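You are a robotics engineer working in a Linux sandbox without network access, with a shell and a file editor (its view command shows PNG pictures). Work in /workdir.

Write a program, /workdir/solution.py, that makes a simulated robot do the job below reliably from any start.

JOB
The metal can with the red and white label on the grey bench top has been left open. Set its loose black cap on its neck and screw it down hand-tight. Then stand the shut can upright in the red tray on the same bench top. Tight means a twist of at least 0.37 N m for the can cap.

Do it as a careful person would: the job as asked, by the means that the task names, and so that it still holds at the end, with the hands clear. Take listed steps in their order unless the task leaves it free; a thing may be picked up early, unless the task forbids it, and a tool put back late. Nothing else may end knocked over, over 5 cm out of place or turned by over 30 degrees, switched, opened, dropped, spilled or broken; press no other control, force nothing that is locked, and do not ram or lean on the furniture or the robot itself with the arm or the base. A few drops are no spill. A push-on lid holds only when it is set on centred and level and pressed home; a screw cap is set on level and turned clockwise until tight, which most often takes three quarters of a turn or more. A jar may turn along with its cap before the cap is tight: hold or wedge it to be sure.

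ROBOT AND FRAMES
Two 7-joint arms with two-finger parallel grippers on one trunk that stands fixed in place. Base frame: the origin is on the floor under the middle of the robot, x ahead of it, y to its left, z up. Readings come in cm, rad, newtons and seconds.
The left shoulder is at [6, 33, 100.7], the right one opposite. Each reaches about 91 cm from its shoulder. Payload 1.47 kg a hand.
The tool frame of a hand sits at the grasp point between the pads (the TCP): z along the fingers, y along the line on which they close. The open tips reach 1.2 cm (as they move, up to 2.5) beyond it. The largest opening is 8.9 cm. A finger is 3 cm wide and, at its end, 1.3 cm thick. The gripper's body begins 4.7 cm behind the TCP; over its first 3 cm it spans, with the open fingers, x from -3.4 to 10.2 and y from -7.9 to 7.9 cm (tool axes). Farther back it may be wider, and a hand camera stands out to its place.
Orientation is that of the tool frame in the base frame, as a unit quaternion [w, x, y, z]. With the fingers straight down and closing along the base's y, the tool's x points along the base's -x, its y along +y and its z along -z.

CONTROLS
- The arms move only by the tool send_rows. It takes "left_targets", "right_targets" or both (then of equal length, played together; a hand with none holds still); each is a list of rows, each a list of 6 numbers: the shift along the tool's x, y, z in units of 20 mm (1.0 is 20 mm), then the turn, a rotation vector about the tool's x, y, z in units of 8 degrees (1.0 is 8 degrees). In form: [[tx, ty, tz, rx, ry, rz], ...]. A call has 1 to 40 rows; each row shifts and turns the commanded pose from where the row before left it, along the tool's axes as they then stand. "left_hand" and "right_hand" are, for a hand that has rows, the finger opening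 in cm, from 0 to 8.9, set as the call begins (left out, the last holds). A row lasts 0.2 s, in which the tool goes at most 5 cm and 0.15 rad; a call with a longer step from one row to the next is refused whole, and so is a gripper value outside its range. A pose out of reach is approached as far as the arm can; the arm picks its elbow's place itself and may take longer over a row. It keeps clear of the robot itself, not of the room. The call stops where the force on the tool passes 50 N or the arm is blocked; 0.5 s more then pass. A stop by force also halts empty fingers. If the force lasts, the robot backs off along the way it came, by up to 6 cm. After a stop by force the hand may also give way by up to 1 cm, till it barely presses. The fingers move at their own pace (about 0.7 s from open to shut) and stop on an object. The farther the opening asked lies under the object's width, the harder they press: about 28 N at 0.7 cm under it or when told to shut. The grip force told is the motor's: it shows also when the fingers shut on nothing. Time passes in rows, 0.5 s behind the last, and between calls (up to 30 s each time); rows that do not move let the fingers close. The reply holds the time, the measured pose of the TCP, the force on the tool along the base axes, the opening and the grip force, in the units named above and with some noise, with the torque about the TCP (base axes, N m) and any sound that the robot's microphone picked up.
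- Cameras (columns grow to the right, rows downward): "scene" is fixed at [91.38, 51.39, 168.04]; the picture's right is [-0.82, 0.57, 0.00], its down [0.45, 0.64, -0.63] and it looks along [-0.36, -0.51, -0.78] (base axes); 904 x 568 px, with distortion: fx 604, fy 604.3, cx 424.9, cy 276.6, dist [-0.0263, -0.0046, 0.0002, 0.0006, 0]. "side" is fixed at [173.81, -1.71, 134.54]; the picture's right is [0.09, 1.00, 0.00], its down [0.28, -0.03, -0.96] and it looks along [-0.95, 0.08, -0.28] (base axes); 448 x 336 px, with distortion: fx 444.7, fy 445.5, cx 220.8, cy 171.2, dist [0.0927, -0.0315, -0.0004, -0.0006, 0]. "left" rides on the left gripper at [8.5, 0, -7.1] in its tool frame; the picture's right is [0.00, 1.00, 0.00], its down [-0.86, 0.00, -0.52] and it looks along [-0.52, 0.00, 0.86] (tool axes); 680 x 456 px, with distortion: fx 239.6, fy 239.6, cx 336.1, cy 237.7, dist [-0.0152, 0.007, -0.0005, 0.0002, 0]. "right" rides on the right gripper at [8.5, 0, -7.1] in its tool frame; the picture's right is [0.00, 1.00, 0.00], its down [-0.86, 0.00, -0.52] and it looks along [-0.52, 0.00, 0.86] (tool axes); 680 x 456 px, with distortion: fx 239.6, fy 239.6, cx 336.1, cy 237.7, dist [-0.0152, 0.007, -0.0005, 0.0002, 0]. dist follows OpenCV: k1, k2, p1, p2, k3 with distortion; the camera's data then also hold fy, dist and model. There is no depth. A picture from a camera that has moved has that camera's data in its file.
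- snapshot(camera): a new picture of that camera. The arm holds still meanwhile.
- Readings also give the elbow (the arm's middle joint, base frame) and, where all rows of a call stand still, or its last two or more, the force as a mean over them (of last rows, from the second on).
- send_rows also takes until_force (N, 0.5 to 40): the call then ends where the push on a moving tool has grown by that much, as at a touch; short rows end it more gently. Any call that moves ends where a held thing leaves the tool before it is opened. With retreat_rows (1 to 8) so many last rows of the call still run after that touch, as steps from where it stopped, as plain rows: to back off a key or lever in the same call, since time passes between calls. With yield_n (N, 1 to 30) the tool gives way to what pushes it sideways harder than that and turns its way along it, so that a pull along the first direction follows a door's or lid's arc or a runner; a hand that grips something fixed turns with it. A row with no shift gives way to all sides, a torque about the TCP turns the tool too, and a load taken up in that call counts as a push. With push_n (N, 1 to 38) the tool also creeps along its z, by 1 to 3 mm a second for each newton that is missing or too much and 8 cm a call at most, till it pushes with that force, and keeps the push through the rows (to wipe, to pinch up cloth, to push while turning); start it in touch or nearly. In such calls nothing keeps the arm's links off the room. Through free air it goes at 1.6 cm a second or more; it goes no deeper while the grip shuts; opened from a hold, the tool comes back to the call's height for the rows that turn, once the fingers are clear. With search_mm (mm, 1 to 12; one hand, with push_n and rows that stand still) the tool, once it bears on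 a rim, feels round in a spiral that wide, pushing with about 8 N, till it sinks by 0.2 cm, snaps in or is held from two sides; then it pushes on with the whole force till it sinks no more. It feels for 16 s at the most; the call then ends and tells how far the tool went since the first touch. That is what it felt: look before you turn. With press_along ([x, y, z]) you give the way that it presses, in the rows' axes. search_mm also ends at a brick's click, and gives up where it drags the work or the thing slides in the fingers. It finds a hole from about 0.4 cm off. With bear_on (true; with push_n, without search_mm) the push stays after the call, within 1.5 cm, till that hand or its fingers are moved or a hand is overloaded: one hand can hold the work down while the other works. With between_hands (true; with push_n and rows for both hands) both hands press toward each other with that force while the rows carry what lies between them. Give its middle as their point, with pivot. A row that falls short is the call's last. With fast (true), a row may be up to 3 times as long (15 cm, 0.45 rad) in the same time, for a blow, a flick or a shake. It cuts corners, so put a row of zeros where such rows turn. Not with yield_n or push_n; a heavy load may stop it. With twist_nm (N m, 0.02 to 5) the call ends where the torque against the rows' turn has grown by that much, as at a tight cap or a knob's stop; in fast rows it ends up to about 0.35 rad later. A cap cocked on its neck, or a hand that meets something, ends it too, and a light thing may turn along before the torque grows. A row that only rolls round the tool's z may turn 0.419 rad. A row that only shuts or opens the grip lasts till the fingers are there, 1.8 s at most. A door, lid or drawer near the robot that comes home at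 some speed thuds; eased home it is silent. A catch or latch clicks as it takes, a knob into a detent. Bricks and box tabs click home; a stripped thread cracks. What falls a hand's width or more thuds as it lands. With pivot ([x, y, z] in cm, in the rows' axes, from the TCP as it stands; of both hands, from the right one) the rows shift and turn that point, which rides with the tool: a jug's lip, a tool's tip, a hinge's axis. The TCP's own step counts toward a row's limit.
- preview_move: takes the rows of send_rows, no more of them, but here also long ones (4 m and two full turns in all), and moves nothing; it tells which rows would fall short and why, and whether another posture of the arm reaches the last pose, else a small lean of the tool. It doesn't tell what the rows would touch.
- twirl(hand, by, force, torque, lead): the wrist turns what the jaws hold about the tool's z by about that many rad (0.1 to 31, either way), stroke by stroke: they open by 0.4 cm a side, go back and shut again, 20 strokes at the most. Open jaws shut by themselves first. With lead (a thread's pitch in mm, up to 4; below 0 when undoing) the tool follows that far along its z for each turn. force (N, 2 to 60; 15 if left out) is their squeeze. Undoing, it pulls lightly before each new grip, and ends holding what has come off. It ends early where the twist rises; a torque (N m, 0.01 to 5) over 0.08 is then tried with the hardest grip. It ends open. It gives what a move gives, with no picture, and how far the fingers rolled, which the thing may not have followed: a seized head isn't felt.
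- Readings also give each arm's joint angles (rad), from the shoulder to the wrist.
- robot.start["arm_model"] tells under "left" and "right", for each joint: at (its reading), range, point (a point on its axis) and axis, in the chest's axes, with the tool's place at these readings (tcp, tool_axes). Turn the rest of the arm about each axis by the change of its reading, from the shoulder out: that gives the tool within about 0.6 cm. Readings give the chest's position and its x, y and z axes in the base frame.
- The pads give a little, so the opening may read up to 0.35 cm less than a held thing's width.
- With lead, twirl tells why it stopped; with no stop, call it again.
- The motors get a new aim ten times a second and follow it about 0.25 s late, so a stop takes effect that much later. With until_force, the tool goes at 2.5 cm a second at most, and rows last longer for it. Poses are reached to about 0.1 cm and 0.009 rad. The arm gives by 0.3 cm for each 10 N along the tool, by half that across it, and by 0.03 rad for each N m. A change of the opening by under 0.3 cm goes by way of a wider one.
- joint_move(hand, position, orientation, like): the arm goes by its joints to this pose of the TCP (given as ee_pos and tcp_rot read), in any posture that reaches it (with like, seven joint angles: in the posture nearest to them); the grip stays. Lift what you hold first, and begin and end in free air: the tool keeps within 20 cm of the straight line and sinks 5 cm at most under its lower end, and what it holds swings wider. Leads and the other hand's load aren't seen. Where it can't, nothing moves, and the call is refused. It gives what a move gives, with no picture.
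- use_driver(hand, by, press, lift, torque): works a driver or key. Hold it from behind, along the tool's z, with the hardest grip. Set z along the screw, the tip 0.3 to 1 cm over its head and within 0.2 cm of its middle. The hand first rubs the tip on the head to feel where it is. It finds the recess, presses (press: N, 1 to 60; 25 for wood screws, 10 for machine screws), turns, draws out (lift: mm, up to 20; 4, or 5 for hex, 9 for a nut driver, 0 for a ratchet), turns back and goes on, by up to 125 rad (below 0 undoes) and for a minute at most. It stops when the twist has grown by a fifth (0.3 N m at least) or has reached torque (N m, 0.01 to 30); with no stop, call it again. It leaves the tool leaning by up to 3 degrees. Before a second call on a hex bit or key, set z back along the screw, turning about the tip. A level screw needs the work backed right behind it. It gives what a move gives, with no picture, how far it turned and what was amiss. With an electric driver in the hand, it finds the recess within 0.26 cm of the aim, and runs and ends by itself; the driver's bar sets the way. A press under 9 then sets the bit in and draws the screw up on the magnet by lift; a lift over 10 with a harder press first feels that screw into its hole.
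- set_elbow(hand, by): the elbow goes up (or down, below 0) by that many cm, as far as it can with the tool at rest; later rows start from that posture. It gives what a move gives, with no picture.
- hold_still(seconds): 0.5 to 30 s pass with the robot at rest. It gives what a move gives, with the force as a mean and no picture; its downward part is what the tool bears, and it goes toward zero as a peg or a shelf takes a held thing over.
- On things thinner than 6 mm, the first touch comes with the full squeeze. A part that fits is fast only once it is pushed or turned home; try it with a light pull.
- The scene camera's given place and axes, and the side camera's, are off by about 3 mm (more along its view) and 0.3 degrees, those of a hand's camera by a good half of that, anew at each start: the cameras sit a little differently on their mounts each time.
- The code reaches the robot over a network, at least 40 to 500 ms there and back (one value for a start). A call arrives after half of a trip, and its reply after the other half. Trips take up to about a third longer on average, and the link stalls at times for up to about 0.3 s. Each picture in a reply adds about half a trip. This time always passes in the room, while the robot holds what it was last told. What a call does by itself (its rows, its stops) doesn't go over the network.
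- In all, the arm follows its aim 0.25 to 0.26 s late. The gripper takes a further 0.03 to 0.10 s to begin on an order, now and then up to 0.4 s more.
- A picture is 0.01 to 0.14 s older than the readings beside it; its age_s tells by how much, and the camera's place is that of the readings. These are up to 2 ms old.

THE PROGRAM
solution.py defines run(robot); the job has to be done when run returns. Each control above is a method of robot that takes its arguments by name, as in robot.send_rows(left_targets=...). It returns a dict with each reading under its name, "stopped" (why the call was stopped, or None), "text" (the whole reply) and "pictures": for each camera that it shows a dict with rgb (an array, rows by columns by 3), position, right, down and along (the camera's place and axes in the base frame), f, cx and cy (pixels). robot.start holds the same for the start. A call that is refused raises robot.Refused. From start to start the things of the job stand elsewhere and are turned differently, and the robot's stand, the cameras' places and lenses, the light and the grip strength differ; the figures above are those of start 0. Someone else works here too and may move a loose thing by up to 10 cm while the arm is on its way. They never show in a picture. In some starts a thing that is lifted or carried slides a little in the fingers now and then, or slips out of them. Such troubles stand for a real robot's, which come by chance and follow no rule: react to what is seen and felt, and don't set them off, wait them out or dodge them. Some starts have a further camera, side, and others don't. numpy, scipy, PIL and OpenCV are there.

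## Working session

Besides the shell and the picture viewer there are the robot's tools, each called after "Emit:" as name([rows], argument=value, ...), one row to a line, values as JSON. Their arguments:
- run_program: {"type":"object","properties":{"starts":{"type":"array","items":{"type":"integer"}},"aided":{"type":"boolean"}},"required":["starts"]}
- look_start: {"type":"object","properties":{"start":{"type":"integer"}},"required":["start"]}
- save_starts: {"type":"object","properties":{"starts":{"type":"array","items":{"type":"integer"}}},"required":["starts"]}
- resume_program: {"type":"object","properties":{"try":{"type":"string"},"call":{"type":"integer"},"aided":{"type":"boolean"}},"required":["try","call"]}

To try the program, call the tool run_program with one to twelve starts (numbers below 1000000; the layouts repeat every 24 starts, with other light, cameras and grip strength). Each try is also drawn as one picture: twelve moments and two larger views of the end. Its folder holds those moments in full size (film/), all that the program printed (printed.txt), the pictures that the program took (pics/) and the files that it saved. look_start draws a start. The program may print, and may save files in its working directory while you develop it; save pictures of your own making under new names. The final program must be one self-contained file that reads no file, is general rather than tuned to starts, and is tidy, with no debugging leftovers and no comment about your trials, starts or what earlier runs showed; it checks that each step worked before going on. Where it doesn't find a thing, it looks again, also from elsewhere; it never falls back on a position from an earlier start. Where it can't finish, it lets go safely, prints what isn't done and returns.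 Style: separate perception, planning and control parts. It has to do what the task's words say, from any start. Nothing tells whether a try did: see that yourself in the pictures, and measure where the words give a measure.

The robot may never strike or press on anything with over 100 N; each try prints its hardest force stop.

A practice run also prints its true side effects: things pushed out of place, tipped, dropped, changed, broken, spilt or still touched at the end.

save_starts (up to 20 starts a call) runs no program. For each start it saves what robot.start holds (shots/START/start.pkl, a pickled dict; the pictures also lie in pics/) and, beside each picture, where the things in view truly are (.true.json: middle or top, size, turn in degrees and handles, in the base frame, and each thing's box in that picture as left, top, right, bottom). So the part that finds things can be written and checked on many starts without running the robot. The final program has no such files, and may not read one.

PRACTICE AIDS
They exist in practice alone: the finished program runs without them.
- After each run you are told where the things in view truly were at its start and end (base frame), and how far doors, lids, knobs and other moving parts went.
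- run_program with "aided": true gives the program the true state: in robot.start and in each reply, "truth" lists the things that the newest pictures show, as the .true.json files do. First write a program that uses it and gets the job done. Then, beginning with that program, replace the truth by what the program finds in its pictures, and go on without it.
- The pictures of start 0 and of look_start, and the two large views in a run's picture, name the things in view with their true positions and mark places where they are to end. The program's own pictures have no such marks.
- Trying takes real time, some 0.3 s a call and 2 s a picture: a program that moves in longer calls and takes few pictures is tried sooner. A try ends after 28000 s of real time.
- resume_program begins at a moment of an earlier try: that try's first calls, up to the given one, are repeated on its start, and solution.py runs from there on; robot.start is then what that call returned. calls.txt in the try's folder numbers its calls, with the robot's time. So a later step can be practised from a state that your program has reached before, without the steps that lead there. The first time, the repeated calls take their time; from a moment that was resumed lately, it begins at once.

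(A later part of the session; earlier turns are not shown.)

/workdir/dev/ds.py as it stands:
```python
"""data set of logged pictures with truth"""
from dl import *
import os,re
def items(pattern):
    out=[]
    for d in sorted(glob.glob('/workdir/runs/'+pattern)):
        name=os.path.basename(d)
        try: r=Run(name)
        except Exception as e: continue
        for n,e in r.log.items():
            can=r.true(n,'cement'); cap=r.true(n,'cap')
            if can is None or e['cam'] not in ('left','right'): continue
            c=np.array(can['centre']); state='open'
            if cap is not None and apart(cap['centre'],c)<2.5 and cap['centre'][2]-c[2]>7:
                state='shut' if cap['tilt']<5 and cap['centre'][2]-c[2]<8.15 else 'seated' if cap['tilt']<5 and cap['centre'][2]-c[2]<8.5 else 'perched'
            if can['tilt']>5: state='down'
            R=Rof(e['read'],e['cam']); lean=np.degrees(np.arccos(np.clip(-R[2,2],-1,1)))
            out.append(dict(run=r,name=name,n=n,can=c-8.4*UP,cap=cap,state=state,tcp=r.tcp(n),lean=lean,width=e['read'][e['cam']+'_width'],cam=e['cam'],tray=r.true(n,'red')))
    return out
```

View /workdir/pics/z.png

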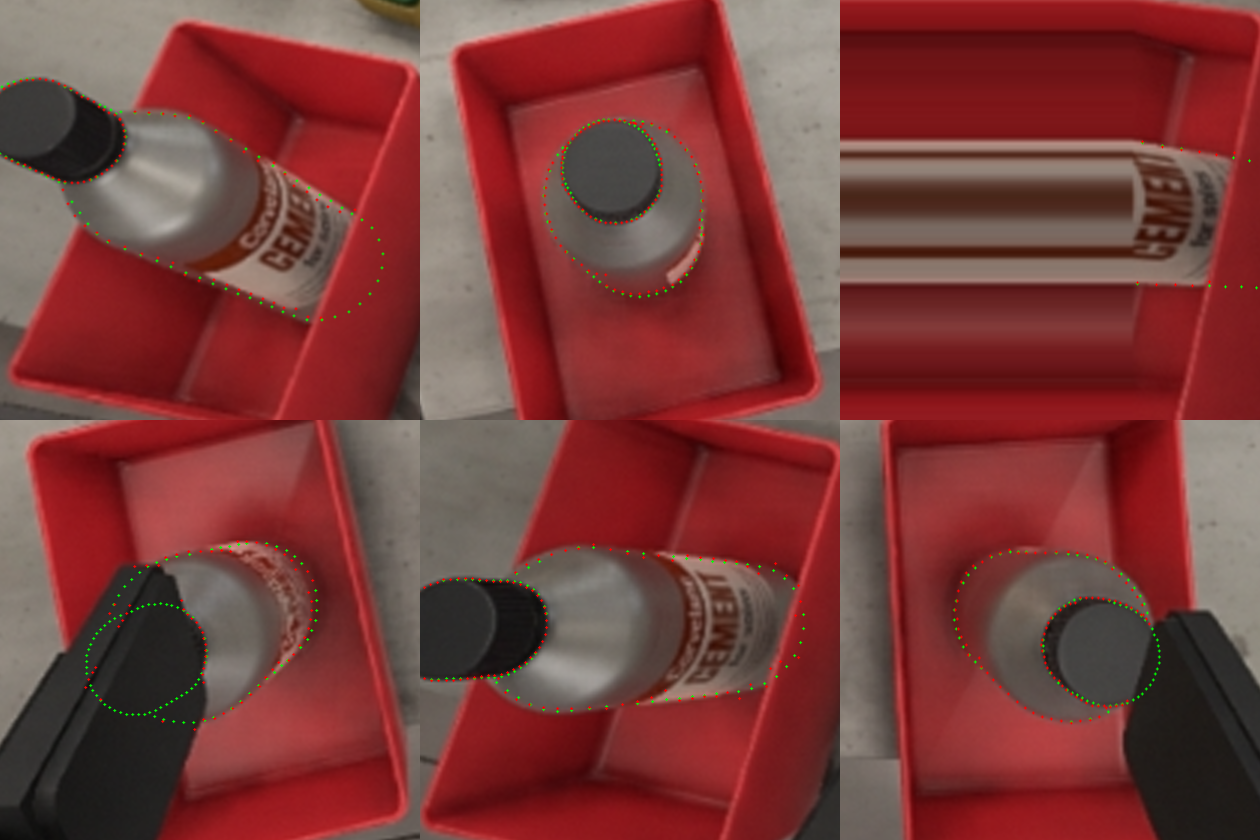

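```bash
cd /workdir/dev; time OMP_NUM_THREADS=1 python3 t_survey.py '025_*' '026_*' > /tmp/sv.txt; grep vp0 /tmp/sv.txt | cut -c5-170
```

```text
start30 7 vp0 open    can [81. -8. 80.] | O 0.77/0.78 e=0.12 | S -/- | C 1.00/1.00 e=0.07 
start30 31 vp0 open    can [65. -5. 80.] | O 0.77/0.88 e=0.03 | S -/- | C 1.00,0.73!/- 
start30 82 vp0 shut    can [65. -5. 80.] | O -/- | S 0.76/0.85 e=0.07 | C -/- 
start30 105 vp0 shut    can [71. 18. 80.] | O -/- | S 0.67/0.96 e=0.25 | C -/- 
start30 128 vp0 shut    can [66. 33. 80.] | O -/- | S -/0.88 | C -/- 
start32 8 vp0 open    can [79. -1. 80.] | O 0.79/0.81 e=0.24 | S -/- | C 1.00/1.00 e=0.22 
start32 34 vp0 open    can [66. -7. 80.] | O 0.77/0.80 e=0.18 | S -/- | C 1.00,0.70!/- 
start32 94 vp0 shut    can [66. -7. 80.] | O -/- | S 0.86/0.83 e=0.17 | C -/- 
start32 118 vp0 shut    can [77.  8. 80.] | O -/- | S 0.70/0.89 e=0.10 | C -/- 
start32 142 vp0 shut    can [73. 28. 80.] | O -/- | S -/0.91 | C -/- 
start35 7 vp0 open    can [ 70. -10.  80.] | O 0.74/0.68 e=0.14 | S -/- | C 1.00,0.77!/- 
start35 34 vp0 open    can [ 68. -11.  80.] | O 0.69/0.76 e=0.13 | S -/- | C 1.00,0.72!/- 
start35 86 vp0 shut    can [ 68. -11.  80.] | O -/- | S 0.74/0.79 e=0.11 | C -/- 
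start35 109 vp0 shut    can [66.  3. 80.] | O -/- | S 0.65/0.83 e=0.04 | C -/- 
start35 154 vp0 shut    can [70. 23. 80.] | O -/- | S -/0.76 | C -/- 
start36 7 vp0 open    can [84. -1. 80.] | O 0.79/0.70 e=0.08 | S -/- | C 1.00/1.00 e=0.02 
start36 33 vp0 open    can [65. -3. 80.] | O 0.76/0.81 e=0.10 | S -/- | C 1.00,0.73!/- 
start36 85 vp0 shut    can [65. -3. 80.] | O -/- | S 0.93/0.80 e=0.06 | C -/- 
start36 109 vp0 shut    can [78. 29. 80.] | O -/- | S -/0.73 | C -/- 
start36 138 vp0 shut    can [71. 47. 80.] | O -/- | S -/0.83 | C -/- 
start37 7 vp0 open    can [67.  3. 80.] | O 0.89/0.80 e=0.01 | S -/- | C 1.00/0.70! 
start37 30 vp0 open    can [66. -7. 80.] | O 0.79/0.76 e=0.12 | S -/- | C 1.00/- 
start37 83 vp0 shut    can [66. -7. 80.] | O -/- | S 0.92/0.85 e=0.07 | C -/- 
start37 107 vp0 shut    can [72. 10. 80.] | O -/- | S 0.83,0.86/0.95 e=0.12 | C -/- 
start37 131 vp0 shut    can [72. 30. 80.] | O -/- | S -/0.81 | C -/- 
start39 7 vp0 open    can [82. -9. 80.] | O 0.82/0.85 e=0.24 | S -/- | C 1.00/1.00 e=0.28 
start39 33 vp0 open    can [65. -4. 80.] | O 0.77/0.75 e=0.19 | S -/- | C 1.00,0.68!/- 
start39 86 vp0 shut    can [65. -4. 80.] | O -/- | S 0.95/0.75 e=0.22 | C -/- 
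start39 110 vp0 shut    can [77. 25. 80.] | O -/- | S 0.57,0.72/0.87 e=0.23 | C -/- 
start39 133 vp0 shut    can [71. 40. 80.] | O -/- | S -/0.74 | C -/- 
start40 7 vp0 open    can [77. -3. 80.] | O 0.76/0.75 e=0.11 | S -/- | C 1.00,0.67!/1.00 e=0.13 
start40 30 vp0 open    can [65. -4. 80.] | O 0.74/0.76 e=0.12 | S -/- | C 1.00,0.68!/- 
start40 80 vp0 shut    can [65. -4. 80.] | O -/- | S 0.91/0.85 e=0.11 | C -/- 
start40 103 vp0 shut    can [71. 14. 80.] | O -/- | S 0.65,0.82/0.95 e=0.15 | C -/- 
start40 126 vp0 shut    can [74. 34. 80.] | O -/- | S -/0.86 | C -/- 
start41 8 vp0 open    can [78. -9. 80.] | O 0.86/0.79 e=0.10 | S -/- | C 1.00,0.72!/1.00 e=0.06 
start41 32 vp0 open    can [66. -5. 80.] | O 0.88/0.82 e=0.04 | S -/- | C 1.00,0.72!/- 
start41 86 vp0 shut    can [66. -5. 80.] | O -/- | S 0.95/0.87 e=0.04 | C -/- 
start41 110 vp0 shut    can [72. -0. 80.] | O -/- | S 0.92/0.84 e=0.07 | C -/- 
start41 161 vp0 shut    can [73. 15. 80.] | O -/- | S 0.73/0.93 e=0.11 | C -/- 
start41 212 vp0 shut    can [73. 32. 80.] | O -/- | S 0.57/0.80 e=0.68 | C -/- 
start41 236 vp0 shut    can [74. 52. 80.] | O -/- | S -/0.62,0.88 | C -/- 
start42 7 vp0 open    can [78. -6. 80.] | O 0.69/0.72 e=0.18 | S -/- | C 1.00/1.00 e=0.19 
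start42 33 vp0 open    can [66. -7. 80.] | O 0.76/0.75 e=0.25 | S -/- | C 1.00,0.70!/- 
start42 90 vp0 shut    can [66. -7. 80.] | O -/- | S 0.79/0.78 e=0.21 | C -/- 
start42 115 vp0 shut    can [76. 16. 80.] | O -/- | S 0.59/0.86 e=0.18 | C -/- 
start42 148 vp0 shut    can [71. 31. 80.] | O -/- | S -/0.82 | C -/- 
start44 7 vp0 open    can [81.  4. 80.] | O 0.88/0.84 e=0.07 | S -/- | C 1.00/1.00 e=0.10 
start44 32 vp0 open    can [65. -5. 80.] | O 0.77/0.79 e=0.01 | S -/- | C 1.00,0.67!/1.00 e=0.11 
start44 80 vp0 shut    can [65. -5. 80.] | O -/- | S 0.86/0.83 e=0.09 | C -/- 
start44 104 vp0 shut    can [70. 16. 80.] | O -/- | S 0.64,0.79/0.93 e=0.14 | C -/- 
start44 128 vp0 shut    can [67. 32. 80.] | O -/- | S -/0.82 | C -/- 
start45 7 vp0 open    can [84. -5. 80.] | O 0.80/0.75 e=0.21 | S -/- | C 1.00/1.00 e=0.17 
start45 35 vp0 open    can [67. -7. 80.] | O 0.81/0.77 e=0.17 | S -/- | C 1.00,0.73!/- 
start45 87 vp0 shut    can [67. -7. 80.] | O -/- | S 0.90/0.72 e=0.23 | C -/- 
start45 110 vp0 shut    can [67. -1. 80.] | O -/- | S 0.80/0.85 e=0.07 | C -/- 
start45 134 vp0 shut    can [70. 19. 80.] | O -/- | S -/0.79 | C -/- 
start46 7 vp0 open    can [78. -8. 80.] | O 0.68/0.71 e=0.10 | S -/- | C 1.00/1.00 e=0.15 
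start46 33 vp0 open    can [78. -8. 80.] | O 0.70/0.74 e=0.15 | S -/- | C 1.00/1.00 e=0.23 
start46 58 vp0 open    can [ 71. -26.  80.] | O 0.75/0.70 e=0.20 | S -/- | C 1.00,0.72!/- 
start46 112 vp0 shut    can [ 71. -26.  80.] | O -/- | S 0.89/0.57 e=0.42 | C -/- 
start46 140 vp0 shut    can [81. -9. 80.] | O -/- | S 0.78/0.74 e=0.24 | C -/- 
start46 165 vp0 shut    can [81. 11. 80.] | O -/- | S -/0.83 | C -/- 
start1 7 vp0 open    can [ 58. -12.  80.] | O 0.91/0.81 e=0.06 | S -/- | C 1.00/1.00 e=0.11 
start1 56 vp0 shut    can [ 58. -12.  80.] | O -/- | S -/0.80 | C -/- 
start1 84 vp0 shut    can [68. 20. 80.] | O -/- | S 0.63,0.73/0.87 e=0.31 | C -/- 
start1 108 vp0 shut    can [65. 38. 80.] | O -/- | S -/0.80 | C -/- 
start1 130 vp0 shut    can [64. 26. 80.] | O -/- | S -/- | C -/- 
start22 7 vp0 open    can [78. -8. 80.] | O 0.70/0.69 e=0.13 | S -/- | C 1.00,0.72!/1.00 e=0.16 
start22 33 vp0 open    can [78. -8. 80.] | O 0.67/0.67 e=0.27 | S -/- | C 1.00,0.72!/1.00 e=0.44 
start22 60 vp0 open    can [ 71. -27.  80.] | O 0.74/0.73 e=0.21 | S -/- | C 1.00,0.70!/- 
start22 230 vp0 shut    can [ 71. -27.  80.] | O -/- | S 0.87/- | C -/- 
start22 259 vp0 shut    can [81. -9. 80.] | O -/- | S 0.76/0.63 e=0.31 | C -/- 
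start22 284 vp0 shut    can [81. 11. 80.] | O -/- | S -/0.77 | C -/- 
start22 306 vp0 shut    can [80.  0. 80.] | O -/- | S 0.84/0.78 e=0.58 | C -/- 
start41 7 vp0 open    can [78. -9. 80.] | O 0.85/0.77 e=0.17 | S -/- | C 1.00/1.00 e=0.11 
start41 32 vp0 open    can [66. -5. 80.] | O 0.82/0.82 e=0.05 | S -/- | C 1.00/- 
start41 63 vp0 open    can [64. -5. 80.] | O 0.85/0.83 e=0.03 | S -/- | C 1.00/- 
start41 120 vp0 shut    can [64. -5. 80.] | O -/- | S 0.90/0.88 e=0.08 | C -/- 
start41 145 vp0 shut    can [72. -0. 80.] | O -/- | S 0.84/0.83 e=0.10 | C -/- 
start41 193 vp0 shut    can [72. 20. 80.] | O -/- | S -/0.83 | C -/- 
start41 224 vp0 shut    can [71.  8. 80.] | O -/- | S 0.82/0.82 e=0.31 | C -/- 
real	8m26.098s
user	6m50.417s
sys	0m48.120s
```

```bash
cd /workdir/dev; cat build.sh; wc -l p*.py; cat p0_head.py p1_see.py
```

```text
#!/bin/sh
cd /workdir/dev
cat p0_head.py p1_see.py p2_find.py p3_plan.py p4_control.py > ../solution.py
[ "$1" = debug ] && cat debug.py >> ../solution.py
[ -n "$2" ] && cat $2 >> ../solution.py
python3 -m pyflakes ../solution.py 2>/dev/null; python3 -c "import ast;ast.parse(open('../solution.py').read())"; wc -l ../solution.py
   56 p0_head.py
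  127 p1_see.py
  333 p2_find.py
  327 p3_plan.py
  446 p4_control.py
   33 prof.py
 1322 total
"""Screw the loose cap onto the can, then stand the can in the red tray.

The left hand holds the can on the bench, where the right hand can reach its neck from straight
above; the right hand sets the cap on and screws it tight; the left hand then carries the can to
the tray. The scene is surveyed anew between the steps, and the next step follows from what is seen.

Lengths are in cm, in the base frame; angles are in degrees.
"""
from contextlib import suppress
from dataclasses import dataclass, replace
from itertools import product

import cv2
import numpy as np
from scipy import ndimage
from scipy.optimize import least_squares
from scipy.spatial.transform import Rotation

# ----------------------------------------------------------------------------- things and robot

CAN_RADIUS, CAN_HEIGHT, SHUT_HEIGHT = 4.0, 16.8, 17.2
COLLAR_RADIUS, NECK_RADIUS, MOUTH_RADIUS = 2.15, 1.83, 1.6
CAP_RADIUS, CAP_HEIGHT = 2.1, 1.6
# Profiles of the round things: the radius and the height of each edge.
BODY_PROFILE = [(CAN_RADIUS, 0.6), (CAN_RADIUS, 11.6), (NECK_RADIUS, 15.0)]
NECK_PROFILE = [(NECK_RADIUS, 15.2), (NECK_RADIUS, CAN_HEIGHT)]
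CAP_PROFILE = [(2.06, 0.0), (2.06, 1.4), (1.9, CAP_HEIGHT)]
SHUT_TOP_PROFILE = [(COLLAR_RADIUS, 14.95), (2.06, SHUT_HEIGHT - 0.2), (1.9, SHUT_HEIGHT)]
TRAY_HALF, TRAY_FOOT_HALF, TRAY_HEIGHT = (12.0, 8.0), (11.3, 7.3), 8.5

USUAL_BENCH_HEIGHT = 80.0                     # first guess; the height is then measured
BENCH_AREA = ((42.0, 104.0), (-62.0, 72.0))   # x and y ranges searched for things

OPEN, HALF_OPEN = 8.9, 6.2          # finger openings
TIP_REACH, PAD_HALF_WIDTH = 2.35, 1.5   # of a finger that is shut on the cap or the neck
CLEARANCE = 1.3                     # kept under a thing that is carried
TIGHT_TORQUE, AIMED_TORQUE = 0.37, 0.6  # N m

UP = np.array([0.0, 0.0, 1.0])


def unit(heading):
    """The level unit vector with this heading."""
    angle = np.radians(heading)
    return np.stack([np.cos(angle), np.sin(angle), 0.0 * angle], -1)


def heading_of(vector):
    return np.degrees(np.arctan2(vector[1], vector[0]))


def apart(a, b):
    """Distance between two places, seen from above."""
    return float(np.hypot(a[0] - b[0], a[1] - b[1]))


# ----------------------------------------------------------------------------------- perception

class View:
    """A picture with the place and the lens of its camera."""

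    def __init__(self, picture, position=None, axes=None):
        self.rgb = np.ascontiguousarray(picture["rgb"])
        self.position = np.asarray(picture["position"] if position is None else position, float)
        self.axes = np.array([picture[k] for k in ("right", "down", "along")] if axes is None else axes)
        self.focal = np.array([picture["f"], picture.get("fy", picture["f"])], float)
        self.centre = np.array([picture["cx"], picture["cy"]], float)
        self.distortion = np.asarray(picture.get("dist", np.zeros(5)), float)
        colour = self.rgb.astype(np.float32)
        self.grey = cv2.GaussianBlur(colour, (0, 0), 0.6).max(2)   # red counts as bright
        self.shade = np.log(self.grey + 25.0)
        red = colour[..., 0]
        self.redness = cv2.GaussianBlur((red - colour[..., 1:].max(2)) / (red + 10.0), (0, 0), 0.8)

    def project(self, points):
        local = (np.asarray(points, float) - self.position) @ self.axes.T
        depth = np.maximum(local[..., 2], 1e-3)
        x, y = np.clip(local[..., 0] / depth, -2, 2), np.clip(local[..., 1] / depth, -2, 2)
        k1, k2, p1, p2, k3 = self.distortion
        r2 = x * x + y * y
        near = np.minimum(r2, 3.2)
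        gain = 1 + near * (k1 + near * (k2 + near * k3))
        u = x * gain + 2 * p1 * x * y + p2 * (r2 + 2 * x * x)
        v = y * gain + 2 * p2 * x * y + p1 * (r2 + 2 * y * y)
        return np.stack([u, v], -1) * self.focal + self.centre

    def shows(self, pixels, margin=2):
        height, width = self.grey.shape
        return ((pixels >= margin) & (pixels <= [width - 1 - margin, height - 1 - margin])).all(-1)

    @staticmethod
    def sample(image, pixels):
        pixels = pixels.astype(np.float32)
        return cv2.remap(image, pixels[..., 0], pixels[..., 1], cv2.INTER_LINEAR,
                         borderMode=cv2.BORDER_REPLICATE)


@dataclass
class Outline:
    """Points on an edge of a model, with directions along it and out of the thing."""
    points: np.ndarray
    along: np.ndarray
    outward: np.ndarray
    contrast: int = 1        # 1: brighter outside, -1: darker outside, 0: either
    image: str = "shade"
    least_step: float = 0.02  # change per pixel that counts as an edge


def find_edge_points(view, outline, reach):
    """For each outline point: the nearby edge's pixel, the normal there, and if there is one."""
    pixels = view.project(outline.points)
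    tangent = view.project(outline.points + 0.02 * outline.along) - pixels
    normal = np.stack([tangent[:, 1], -tangent[:, 0]], -1)
    normal /= np.linalg.norm(normal, axis=1, keepdims=True) + 1e-9
    outward = view.project(outline.points + 0.02 * outline.outward) - pixels
    normal *= np.where((outward * normal).sum(1) < 0, -1, 1)[:, None]
    offsets = np.arange(-reach - 1, reach + 1.01, 0.5)
    lines = pixels[:, None] + offsets[:, None] * normal[:, None]
    profile = view.sample(getattr(view, outline.image), lines)
    slope = (profile[:, 2:] - profile[:, :-2])
    slope = slope * outline.contrast if outline.contrast else np.abs(slope)
    offsets = offsets[2:-2]
    before, here, after = slope[:, :-2], slope[:, 1:-1], slope[:, 2:]
    peaks = np.where((here >= before) & (here > after), here, 0.0)
    best = (peaks * (1 - 0.5 * (offsets / reach) ** 2)).argmax(1)
    row = np.arange(len(pixels))
    a, b, c = before[row, best], here[row, best], after[row, best]
    shift = offsets[best] + 0.25 * np.clip((c - a) / np.maximum(2 * b - a - c, 1e-6), -1, 1)
    found = (peaks[row, best] > outline.least_step) & view.shows(pixels)
    return pixels + shift[:, None] * normal, normal, found


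def fit_outlines(views, model, guess, spread, reaches=(5, 3, 2, 2), tolerance=1.0):
    """Fits the parameters of model(parameters, view) -> outlines to the edges in the views.

    spread tells how far each parameter may be from its guess. Returns the parameters and, for
    each view and outline, the share of the outline that lies on an edge.
    """
    guess = np.asarray(guess, float)
    parameters = guess.copy()

    def misses(values, edges):
        return [[((view.project(outline.points) - pixels) * normal).sum(1)
                 for outline, (pixels, normal, _) in zip(model(values, view), found)]
                for view, found in zip(views, edges)]

    for reach in reaches:
        edges = [[find_edge_points(view, outline, reach) for outline in model(parameters, view)]
                 for view in views]
        valid = np.concatenate([found for row in edges for _, _, found in row])

        def flat(values):
            return np.concatenate([miss for row in misses(values, edges) for miss in row])[valid]

        miss = flat(parameters)
        jacobian = np.stack([(flat(parameters + step) - miss) / 0.01
                             for step in 0.01 * np.eye(len(guess))], -1)
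        prior = np.diag(1.0 / np.asarray(spread, float) ** 2)
        change = np.zeros(len(guess))
        for scale in np.geomspace(reach, 0.25 * reach, 6):
            weighted = jacobian.T / (1 + ((miss + jacobian @ change) / scale) ** 2) ** 2
            change = -np.linalg.solve(weighted @ jacobian + prior,
                                      weighted @ miss + prior @ (parameters - guess))
        parameters = parameters + change
    support = []
    for view, view_misses, view_edges in zip(views, misses(parameters, edges), edges):
        distance = np.linalg.norm(model(parameters, view)[0].points.mean(0) - view.position)
        slack = max(tolerance, 0.12 * view.focal[0] / distance)
        support.append([np.mean(found & (np.abs(miss) < slack))
                        for miss, (_, _, found) in zip(view_misses, view_edges)])
    return parameters, np.array(support)


def segment(a, b, outward, count=12, **looks):
    a, b = np.asarray(a, float), np.asarray(b, float)
    along = np.tile((b - a) / np.linalg.norm(b - a), (count, 1))
    return Outline(np.linspace(a, b, count), along, np.tile(outward, (count, 1)), **looks)


def arc(centre, radius, headings, **looks):
    return Outline(centre + radius * unit(headings), unit(headings + 90), unit(headings), **looks)
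```

```bash
cd /workdir/dev; cat p2_find.py
```

```text
def ring(centre, radius, height):
    return centre + radius * unit(np.arange(0, 360, 10.0)) + height * UP


def silhouette(view, corners, count=60, **looks):
    """The outline of the convex body that these points span."""
    pixels = view.project(corners)
    order = cv2.convexHull(pixels.astype(np.float32), returnPoints=False).ravel()
    order = np.append(order, order[0])
    way = np.append(0, np.cumsum(np.linalg.norm(np.diff(pixels[order], axis=0), axis=1)))
    stops = (np.arange(count) + 0.5) / count * way[-1]
    points = np.stack([np.interp(stops, way, corners[order, i]) for i in range(3)], -1)
    side = np.clip(np.searchsorted(way, stops), 1, len(order) - 1)
    along = corners[order[side]] - corners[order[side - 1]]
    along /= np.linalg.norm(along, axis=1, keepdims=True) + 1e-9
    return Outline(points, along, points - corners.mean(0), **looks)


def fit_body(views, outlines_at, guess, spread, reaches=(3, 2, 2)):
    """Fits a body's place; outlines_at(place, view) gives its outlines. Returns place, support."""
    place = np.asarray(guess, float)
    for reach in reaches:
        drawn = {view: outlines_at(place, view) for view in views}

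        def shifted(values, view):
            return [replace(o, points=o.points + (values - place)) for o in drawn[view]]

        place, support = fit_outlines(views, shifted, place, spread, (reach,))
    return place, support


def camera_mount(picture, hand_position, hand_rotation):
    """A hand camera's place and axes in the tool frame, set right by where it sees the open fingers."""
    finger_edges = [((0.99, 4.5, 1.11), (-1.21, 4.5, 1.11), (0, 0, 1)),
                    ((-1.53, 4.5, 0.64), (-1.55, 4.5, -1.86), (-1, 0, 0)),
                    ((1.39, 5.28, 0.94), (1.39, 5.28, -0.26), (0, 1, 0)),
                    ((1.39, 4.85, 1.15), (1.39, 5.2, 1.15), (0, 0, 1)),
                    ((1.39, 5.37, -0.86), (1.39, 5.38, -2.56), (0, 1, 0))]
    view = View(picture)
    view.position = (view.position - hand_position) @ hand_rotation
    view.axes = view.axes @ hand_rotation

    def fingers(offset, _):
        return [segment(a * side - offset, b * side - offset, outward * side, least_step=0.05)
                for side in np.array([[1, 1, 1], [1, -1, 1]]) for a, b, outward in finger_edges]

    offset, support = fit_outlines([view], fingers, np.zeros(3), [0.3] * 3, (12, 6, 3, 3))
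    return view.position + offset * (support.mean() > 0.7), view.axes


class Map:
    """A level grid onto which pictures are drawn as if seen from straight above."""

    def __init__(self, step, near=None, radius=5.0):
        area = BENCH_AREA if near is None else [(c - radius, c + radius) for c in near[:2]]
        self.step = step
        self.x, self.y = np.meshgrid(*[np.arange(*span, step) for span in area], indexing="ij")

    def draw(self, view, image, height):
        """The image as it falls on the plane at that height, and where the view covers it."""
        pixels = view.project(np.stack([self.x, self.y, np.full_like(self.x, height)], -1))
        return view.sample(image, pixels), view.shows(pixels)

    def kernel_axes(self, radius):
        cells = int(radius / self.step) + 1
        return np.mgrid[-cells:cells + 1, -cells:cells + 1] * self.step

    def peaks(self, score, count, height):
        tops = np.flatnonzero((score == ndimage.maximum_filter(score, int(2 / self.step) + 1))
                              & (score > 0))
        tops = tops[np.argsort(-score.flat[tops])[:count]]
        return [np.array([self.x.flat[i], self.y.flat[i], height]) for i in tops]


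def dark_discs(view, radius, height, near, count=6):
    """Likely middles of a level disc of that radius and height that is darker than its border."""
    grid = Map(0.12, near)
    shade, covered = grid.draw(view, view.shade, height)
    slope_x, slope_y = np.gradient(shade, grid.step)
    weight = covered / (np.hypot(slope_x, slope_y) + 0.3).astype(np.float32)
    x, y = grid.kernel_axes(radius + 0.5)
    distance = np.hypot(x, y) + 1e-9
    border = np.exp(-((distance - radius + 0.05) / 0.1) ** 2)
    border /= border.sum() * distance
    match = cv2.filter2D(slope_x * weight, -1, border * x) + cv2.filter2D(slope_y * weight, -1, border * y)
    return grid.peaks(match, count, height)


def turned_body(foot, profile):
    return np.vstack([ring(foot, radius, height) for radius, height in profile])


def covered(view, corners, points):
    """Which of the points lie, in the picture, within the outline of a convex body."""
    hull = cv2.convexHull(view.project(corners).astype(np.float32))
    return np.array([cv2.pointPolygonTest(hull, tuple(pixel), True) > -1 for pixel in view.project(points)])


def near_side(view, centre, spread=50):
    return heading_of(view.position - centre) + np.linspace(-spread, spread, 21)


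def can_body_outline(foot, view, top):
    """The outline of the can's body, as far as its top, given by a profile, doesn't hide it."""
    body = silhouette(view, turned_body(foot, BODY_PROFILE), contrast=0, least_step=0.015)
    free = ~covered(view, turned_body(foot, top), body.points)
    return replace(body, points=body.points[free], along=body.along[free], outward=body.outward[free])


def cap_outlines(foot, view):
    return [silhouette(view, turned_body(foot, CAP_PROFILE), least_step=0.06)]


def open_can_outlines(foot, view):
    top, all_round = foot + CAN_HEIGHT * UP, np.arange(0, 360, 6.0)
    return [arc(top, MOUTH_RADIUS, all_round, least_step=0.03),
            arc(top, NECK_RADIUS + 0.04, all_round, contrast=-1),
            can_body_outline(foot, view, NECK_PROFILE)]


def open_can_side_outlines(foot, view):
    neck = silhouette(view, turned_body(foot, NECK_PROFILE), 40, contrast=0)
    upper = neck.points[:, 2] > foot[2] + NECK_PROFILE[0][1] + 0.05
    return [replace(neck, points=neck.points[upper], along=neck.along[upper], outward=neck.outward[upper]),
            can_body_outline(foot, view, NECK_PROFILE)]


def shut_can_outlines(foot, view):
    return [silhouette(view, turned_body(foot, SHUT_TOP_PROFILE), least_step=0.04),
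            can_body_outline(foot, view, SHUT_TOP_PROFILE)]


def brightness(view, points):
    return float(np.median(view.sample(view.grey, view.project(points)[None])))


def wall_brightness(view, foot, radius, height):
    return brightness(view, foot + radius * unit(near_side(view, foot)) + height * UP)


def neck_brightness(view, foot):
    """How bright the can is where the cap goes, relative to its shoulder; None from straight above."""
    if apart(view.position, foot) < 0.25 * (view.position[2] - foot[2] - CAN_HEIGHT):
        return None
    return wall_brightness(view, foot, 1.95, 16.1) / wall_brightness(view, foot, 3.0, 13.4)


def looks_black(view, foot):
    inside = min(wall_brightness(view, foot, CAP_RADIUS, 0.7), brightness(view, ring(foot, 1, CAP_HEIGHT)))
    return inside < 0.6 * brightness(view, ring(foot, CAP_RADIUS + 2.5, 0))


def looks_open(view, foot):
    mouth = brightness(view, ring(foot, 0.7, CAN_HEIGHT)) / brightness(view, ring(foot, 1.72, CAN_HEIGHT))
    return mouth < 0.8 and (neck_brightness(view, foot) or 1) > 0.4


def looks_shut(view, foot):
    return (neck_brightness(view, foot) or 0) < 0.45


@dataclass
class Looks:
    """How a thing is recognised: by a dark disc near its top, its outlines and its shades."""
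    disc_radius: float
    disc_height: float
    outlines: object
    shades: object
    least_support: float


LOOSE_CAP = Looks(CAP_RADIUS, 1.0, cap_outlines, looks_black, 0.65)
OPEN_CAN = Looks(MOUTH_RADIUS, CAN_HEIGHT, open_can_outlines, looks_open, 0.5)
SHUT_CAN = Looks(CAP_RADIUS + 0.1, 16.2, shut_can_outlines, looks_shut, 0.55)


def sightings(view, looks, floor, near):
    """The places at which one view seems to show the thing, each with its support."""
    for disc in dark_discs(view, looks.disc_radius, floor + looks.disc_height, near):
        reach = max(3, round(0.6 * view.focal[0] / np.linalg.norm(disc - view.position)))
        foot, support = fit_body([view], looks.outlines, disc - looks.disc_height * UP,
                                 [1, 1, 0.01], (reach, 3, 2))
        if support.mean() > looks.least_support and looks.shades(view, foot):
            yield foot, support.mean()


def find_thing(views, looks, floor, near=None):
    """The middle of the thing's foot, which stands at the height floor, or None.

    Where there is more than one view, at least two have to agree.
    """
    seen = [list(sightings(view, looks, floor, near)) for view in views]
    groups = [[max(close, key=lambda sighting: sighting[1]) for others in seen
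               if (close := [other for other in others if apart(other[0], foot) < 1.5])]
              for own in seen for foot, _ in own]
    groups = [group for group in groups if len(group) >= min(2, len(views))]
    best = max(groups, key=lambda group: sum(support for _, support in group), default=None)
    return best and np.mean([foot for foot, _ in best], axis=0)


def refine_can_from_side(view, guess, shut):
    """The can's place as seen from beside it, or None if it isn't near the guess."""
    foot, support = fit_body([view], shut_can_outlines if shut else open_can_side_outlines, guess,
                             [0.3, 0.3, 0.01], (8, 5, 3, 2))
    return foot if support.mean() > 0.45 else None


def cap_foot_height(view, expected):
    """The height of the foot of a cap between upright fingers, told by its far top edge, or None."""
    radius, height = CAP_PROFILE[-1]
    far_side = heading_of(expected - view.position) + np.arange(-48, 49, 4.0)

    def outlines(rise, _):
        return [arc(expected + (height + rise[0]) * UP, radius, far_side, least_step=0.04)]

    rise, support = fit_outlines([view], outlines, [0.0], [1.0], (24, 12, 6, 3))
    return expected[2] + rise[0] if support.min() > 0.6 else None


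@dataclass
class Tray:
    centre: np.ndarray   # the middle of its foot
    heading: float       # of its long side

    def corners(self):
        along, across = unit(self.heading), unit(self.heading + 90)
        corners = []
        for (length, width), height in ((TRAY_FOOT_HALF, 0.0), (TRAY_HALF, TRAY_HEIGHT)):
            corners += [self.centre + i * (length - a) * along + j * (width - b) * across + height * UP
                        for i in (-1, 1) for j in (-1, 1) for a, b in ((0, 0.7), (0.7, 0))]
        return np.array(corners)


def red_patch(views, bench):
    """The place and heading at which a tray would cover the most red, or None."""
    grid = Map(0.5)
    red = seen = 0.0
    for view in views:
        redness, covered = grid.draw(view, view.redness, bench + TRAY_HEIGHT)
        red, seen = red + covered * np.clip((redness - 0.3) / 0.25, 0, 1), seen + covered
    red = (red / np.maximum(seen, 1)).astype(np.float32)
    x, y = grid.kernel_axes(18)
    best, tray = 0.3, None
    for heading in range(0, 180, 5):
        c, s, _ = unit(heading)
        beyond = np.maximum(np.abs(c * x + s * y) - TRAY_HALF[0], np.abs(c * y - s * x) - TRAY_HALF[1])
        inside, around = beyond < 0, (beyond >= 0) & (beyond < 2)
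        score = cv2.filter2D(red, -1, inside / inside.sum() - 0.3 * around / around.sum(),
                             borderType=cv2.BORDER_CONSTANT)
        if score.max() > best:
            best, tray = score.max(), Tray(grid.peaks(score, 1, bench)[0], heading)
    return tray


def find_tray(views, bench, last_seen=None, height_spread=0.05):
    def outlines(values, view):
        corners = Tray(values[:3], values[3]).corners()
        return [silhouette(view, corners, 100, contrast=-1, image="redness", least_step=0.08)]

    fits = [fit_outlines(views, outlines, [*guess.centre, guess.heading], [2, 2, height_spread, 10],
                         (20, 12, 6, 4), tolerance=2.0)
            for guess in (red_patch(views, bench), last_seen) if guess is not None]
    values, support = max(fits, key=lambda fit: fit[1].sum(), default=(None, np.zeros(1)))
    return Tray(values[:3], values[3]) if support.max() > 0.35 else None


def tray_has_moved(view, tray):
    """Tells if a close view, which may show just a part of the tray, contradicts its place."""
    def sides(values, _):
        outlines = []
        for turn in range(4):
            outward, along = unit(values[3] + 90 * turn), unit(values[3] + 90 * turn + 90)
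            faces_camera = (view.position - tray.centre) @ unit(tray.heading + 90 * turn) > TRAY_HALF[turn % 2] + 2
            half, height = (TRAY_FOOT_HALF, 0.0) if faces_camera else (TRAY_HALF, TRAY_HEIGHT)
            middle, reach = values[:3] + half[turn % 2] * outward + height * UP, (half[1 - turn % 2] - 1) * along
            outlines.append(segment(middle - reach, middle + reach, outward, 25,
                                    contrast=-1, image="redness", least_step=0.08))
        return outlines

    expected = np.array([*tray.centre, tray.heading])
    in_view = np.mean([view.shows(view.project(side.points), 20) for side in sides(expected, view)])
    if in_view < 0.4:
        return False
    values, support = fit_outlines([view], sides, expected, [2, 2, 0.05, 5], (20, 12, 6, 4), tolerance=2.0)
    return support.mean() < 0.25 * in_view or apart(values, tray.centre) > 2.0


def find_front_edge(views, bench):
    """The x of the bench's near edge: the one line across that all views put in the same place."""
    grid = Map(0.25)
    votes = 0.0
    for view in views:
        colour, covered = grid.draw(view, np.log(view.rgb + np.float32(25)), bench)
        colour = cv2.GaussianBlur(colour, (0, 0), 1.0)
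        colour = np.dstack([colour.mean(2), 3 * (colour[..., 1] - colour[..., 0])])
        step = np.gradient(colour, axis=0) * (covered & (np.abs(grid.y) < 45))[..., None]
        count = (step[..., 0] != 0).sum(1)
        strength = np.linalg.norm(np.clip(step, -0.02, 0.02).sum(1), axis=1) / np.maximum(count, 120)
        votes = votes + np.log(ndimage.maximum_filter1d(strength, 5) + 0.002)
    return float(grid.x[ndimage.gaussian_filter1d(votes, 1.5).argmax(), 0])


def find_bench_height(views):
    """The bench's height, from two views of the tray and of the open can, or None."""
    tray = find_tray(views, USUAL_BENCH_HEIGHT, height_spread=5.0)
    can = tray and find_thing(views, OPEN_CAN, tray.centre[2])
    if can is None:
        return None
    foot, support = fit_body(views, open_can_outlines, can, [1, 1, 1], (8, 5, 3, 2))
    return foot[2] if np.sort(support.mean(1))[-2] > OPEN_CAN.least_support else None


@dataclass
class Scene:
    """What is on the bench. Places are those of the things' feet."""
    bench: float
    edge: float
    tray: Tray
    can: np.ndarray
    cap: np.ndarray = None   # None once it is on the can


def read_scene(views, bench, edge):
    """What the views show, or None if the tray, the can or its cap is missing."""
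    tray = find_tray(views, bench)
    if tray is None:
        return None
    can = find_thing(views, OPEN_CAN, bench)
    if can is None:
        can = find_thing(views, SHUT_CAN, bench)
        return None if can is None else Scene(bench, edge, tray, can)
    cap = find_thing(views, LOOSE_CAP, bench)
    return None if cap is None else Scene(bench, edge, tray, can, cap)
```

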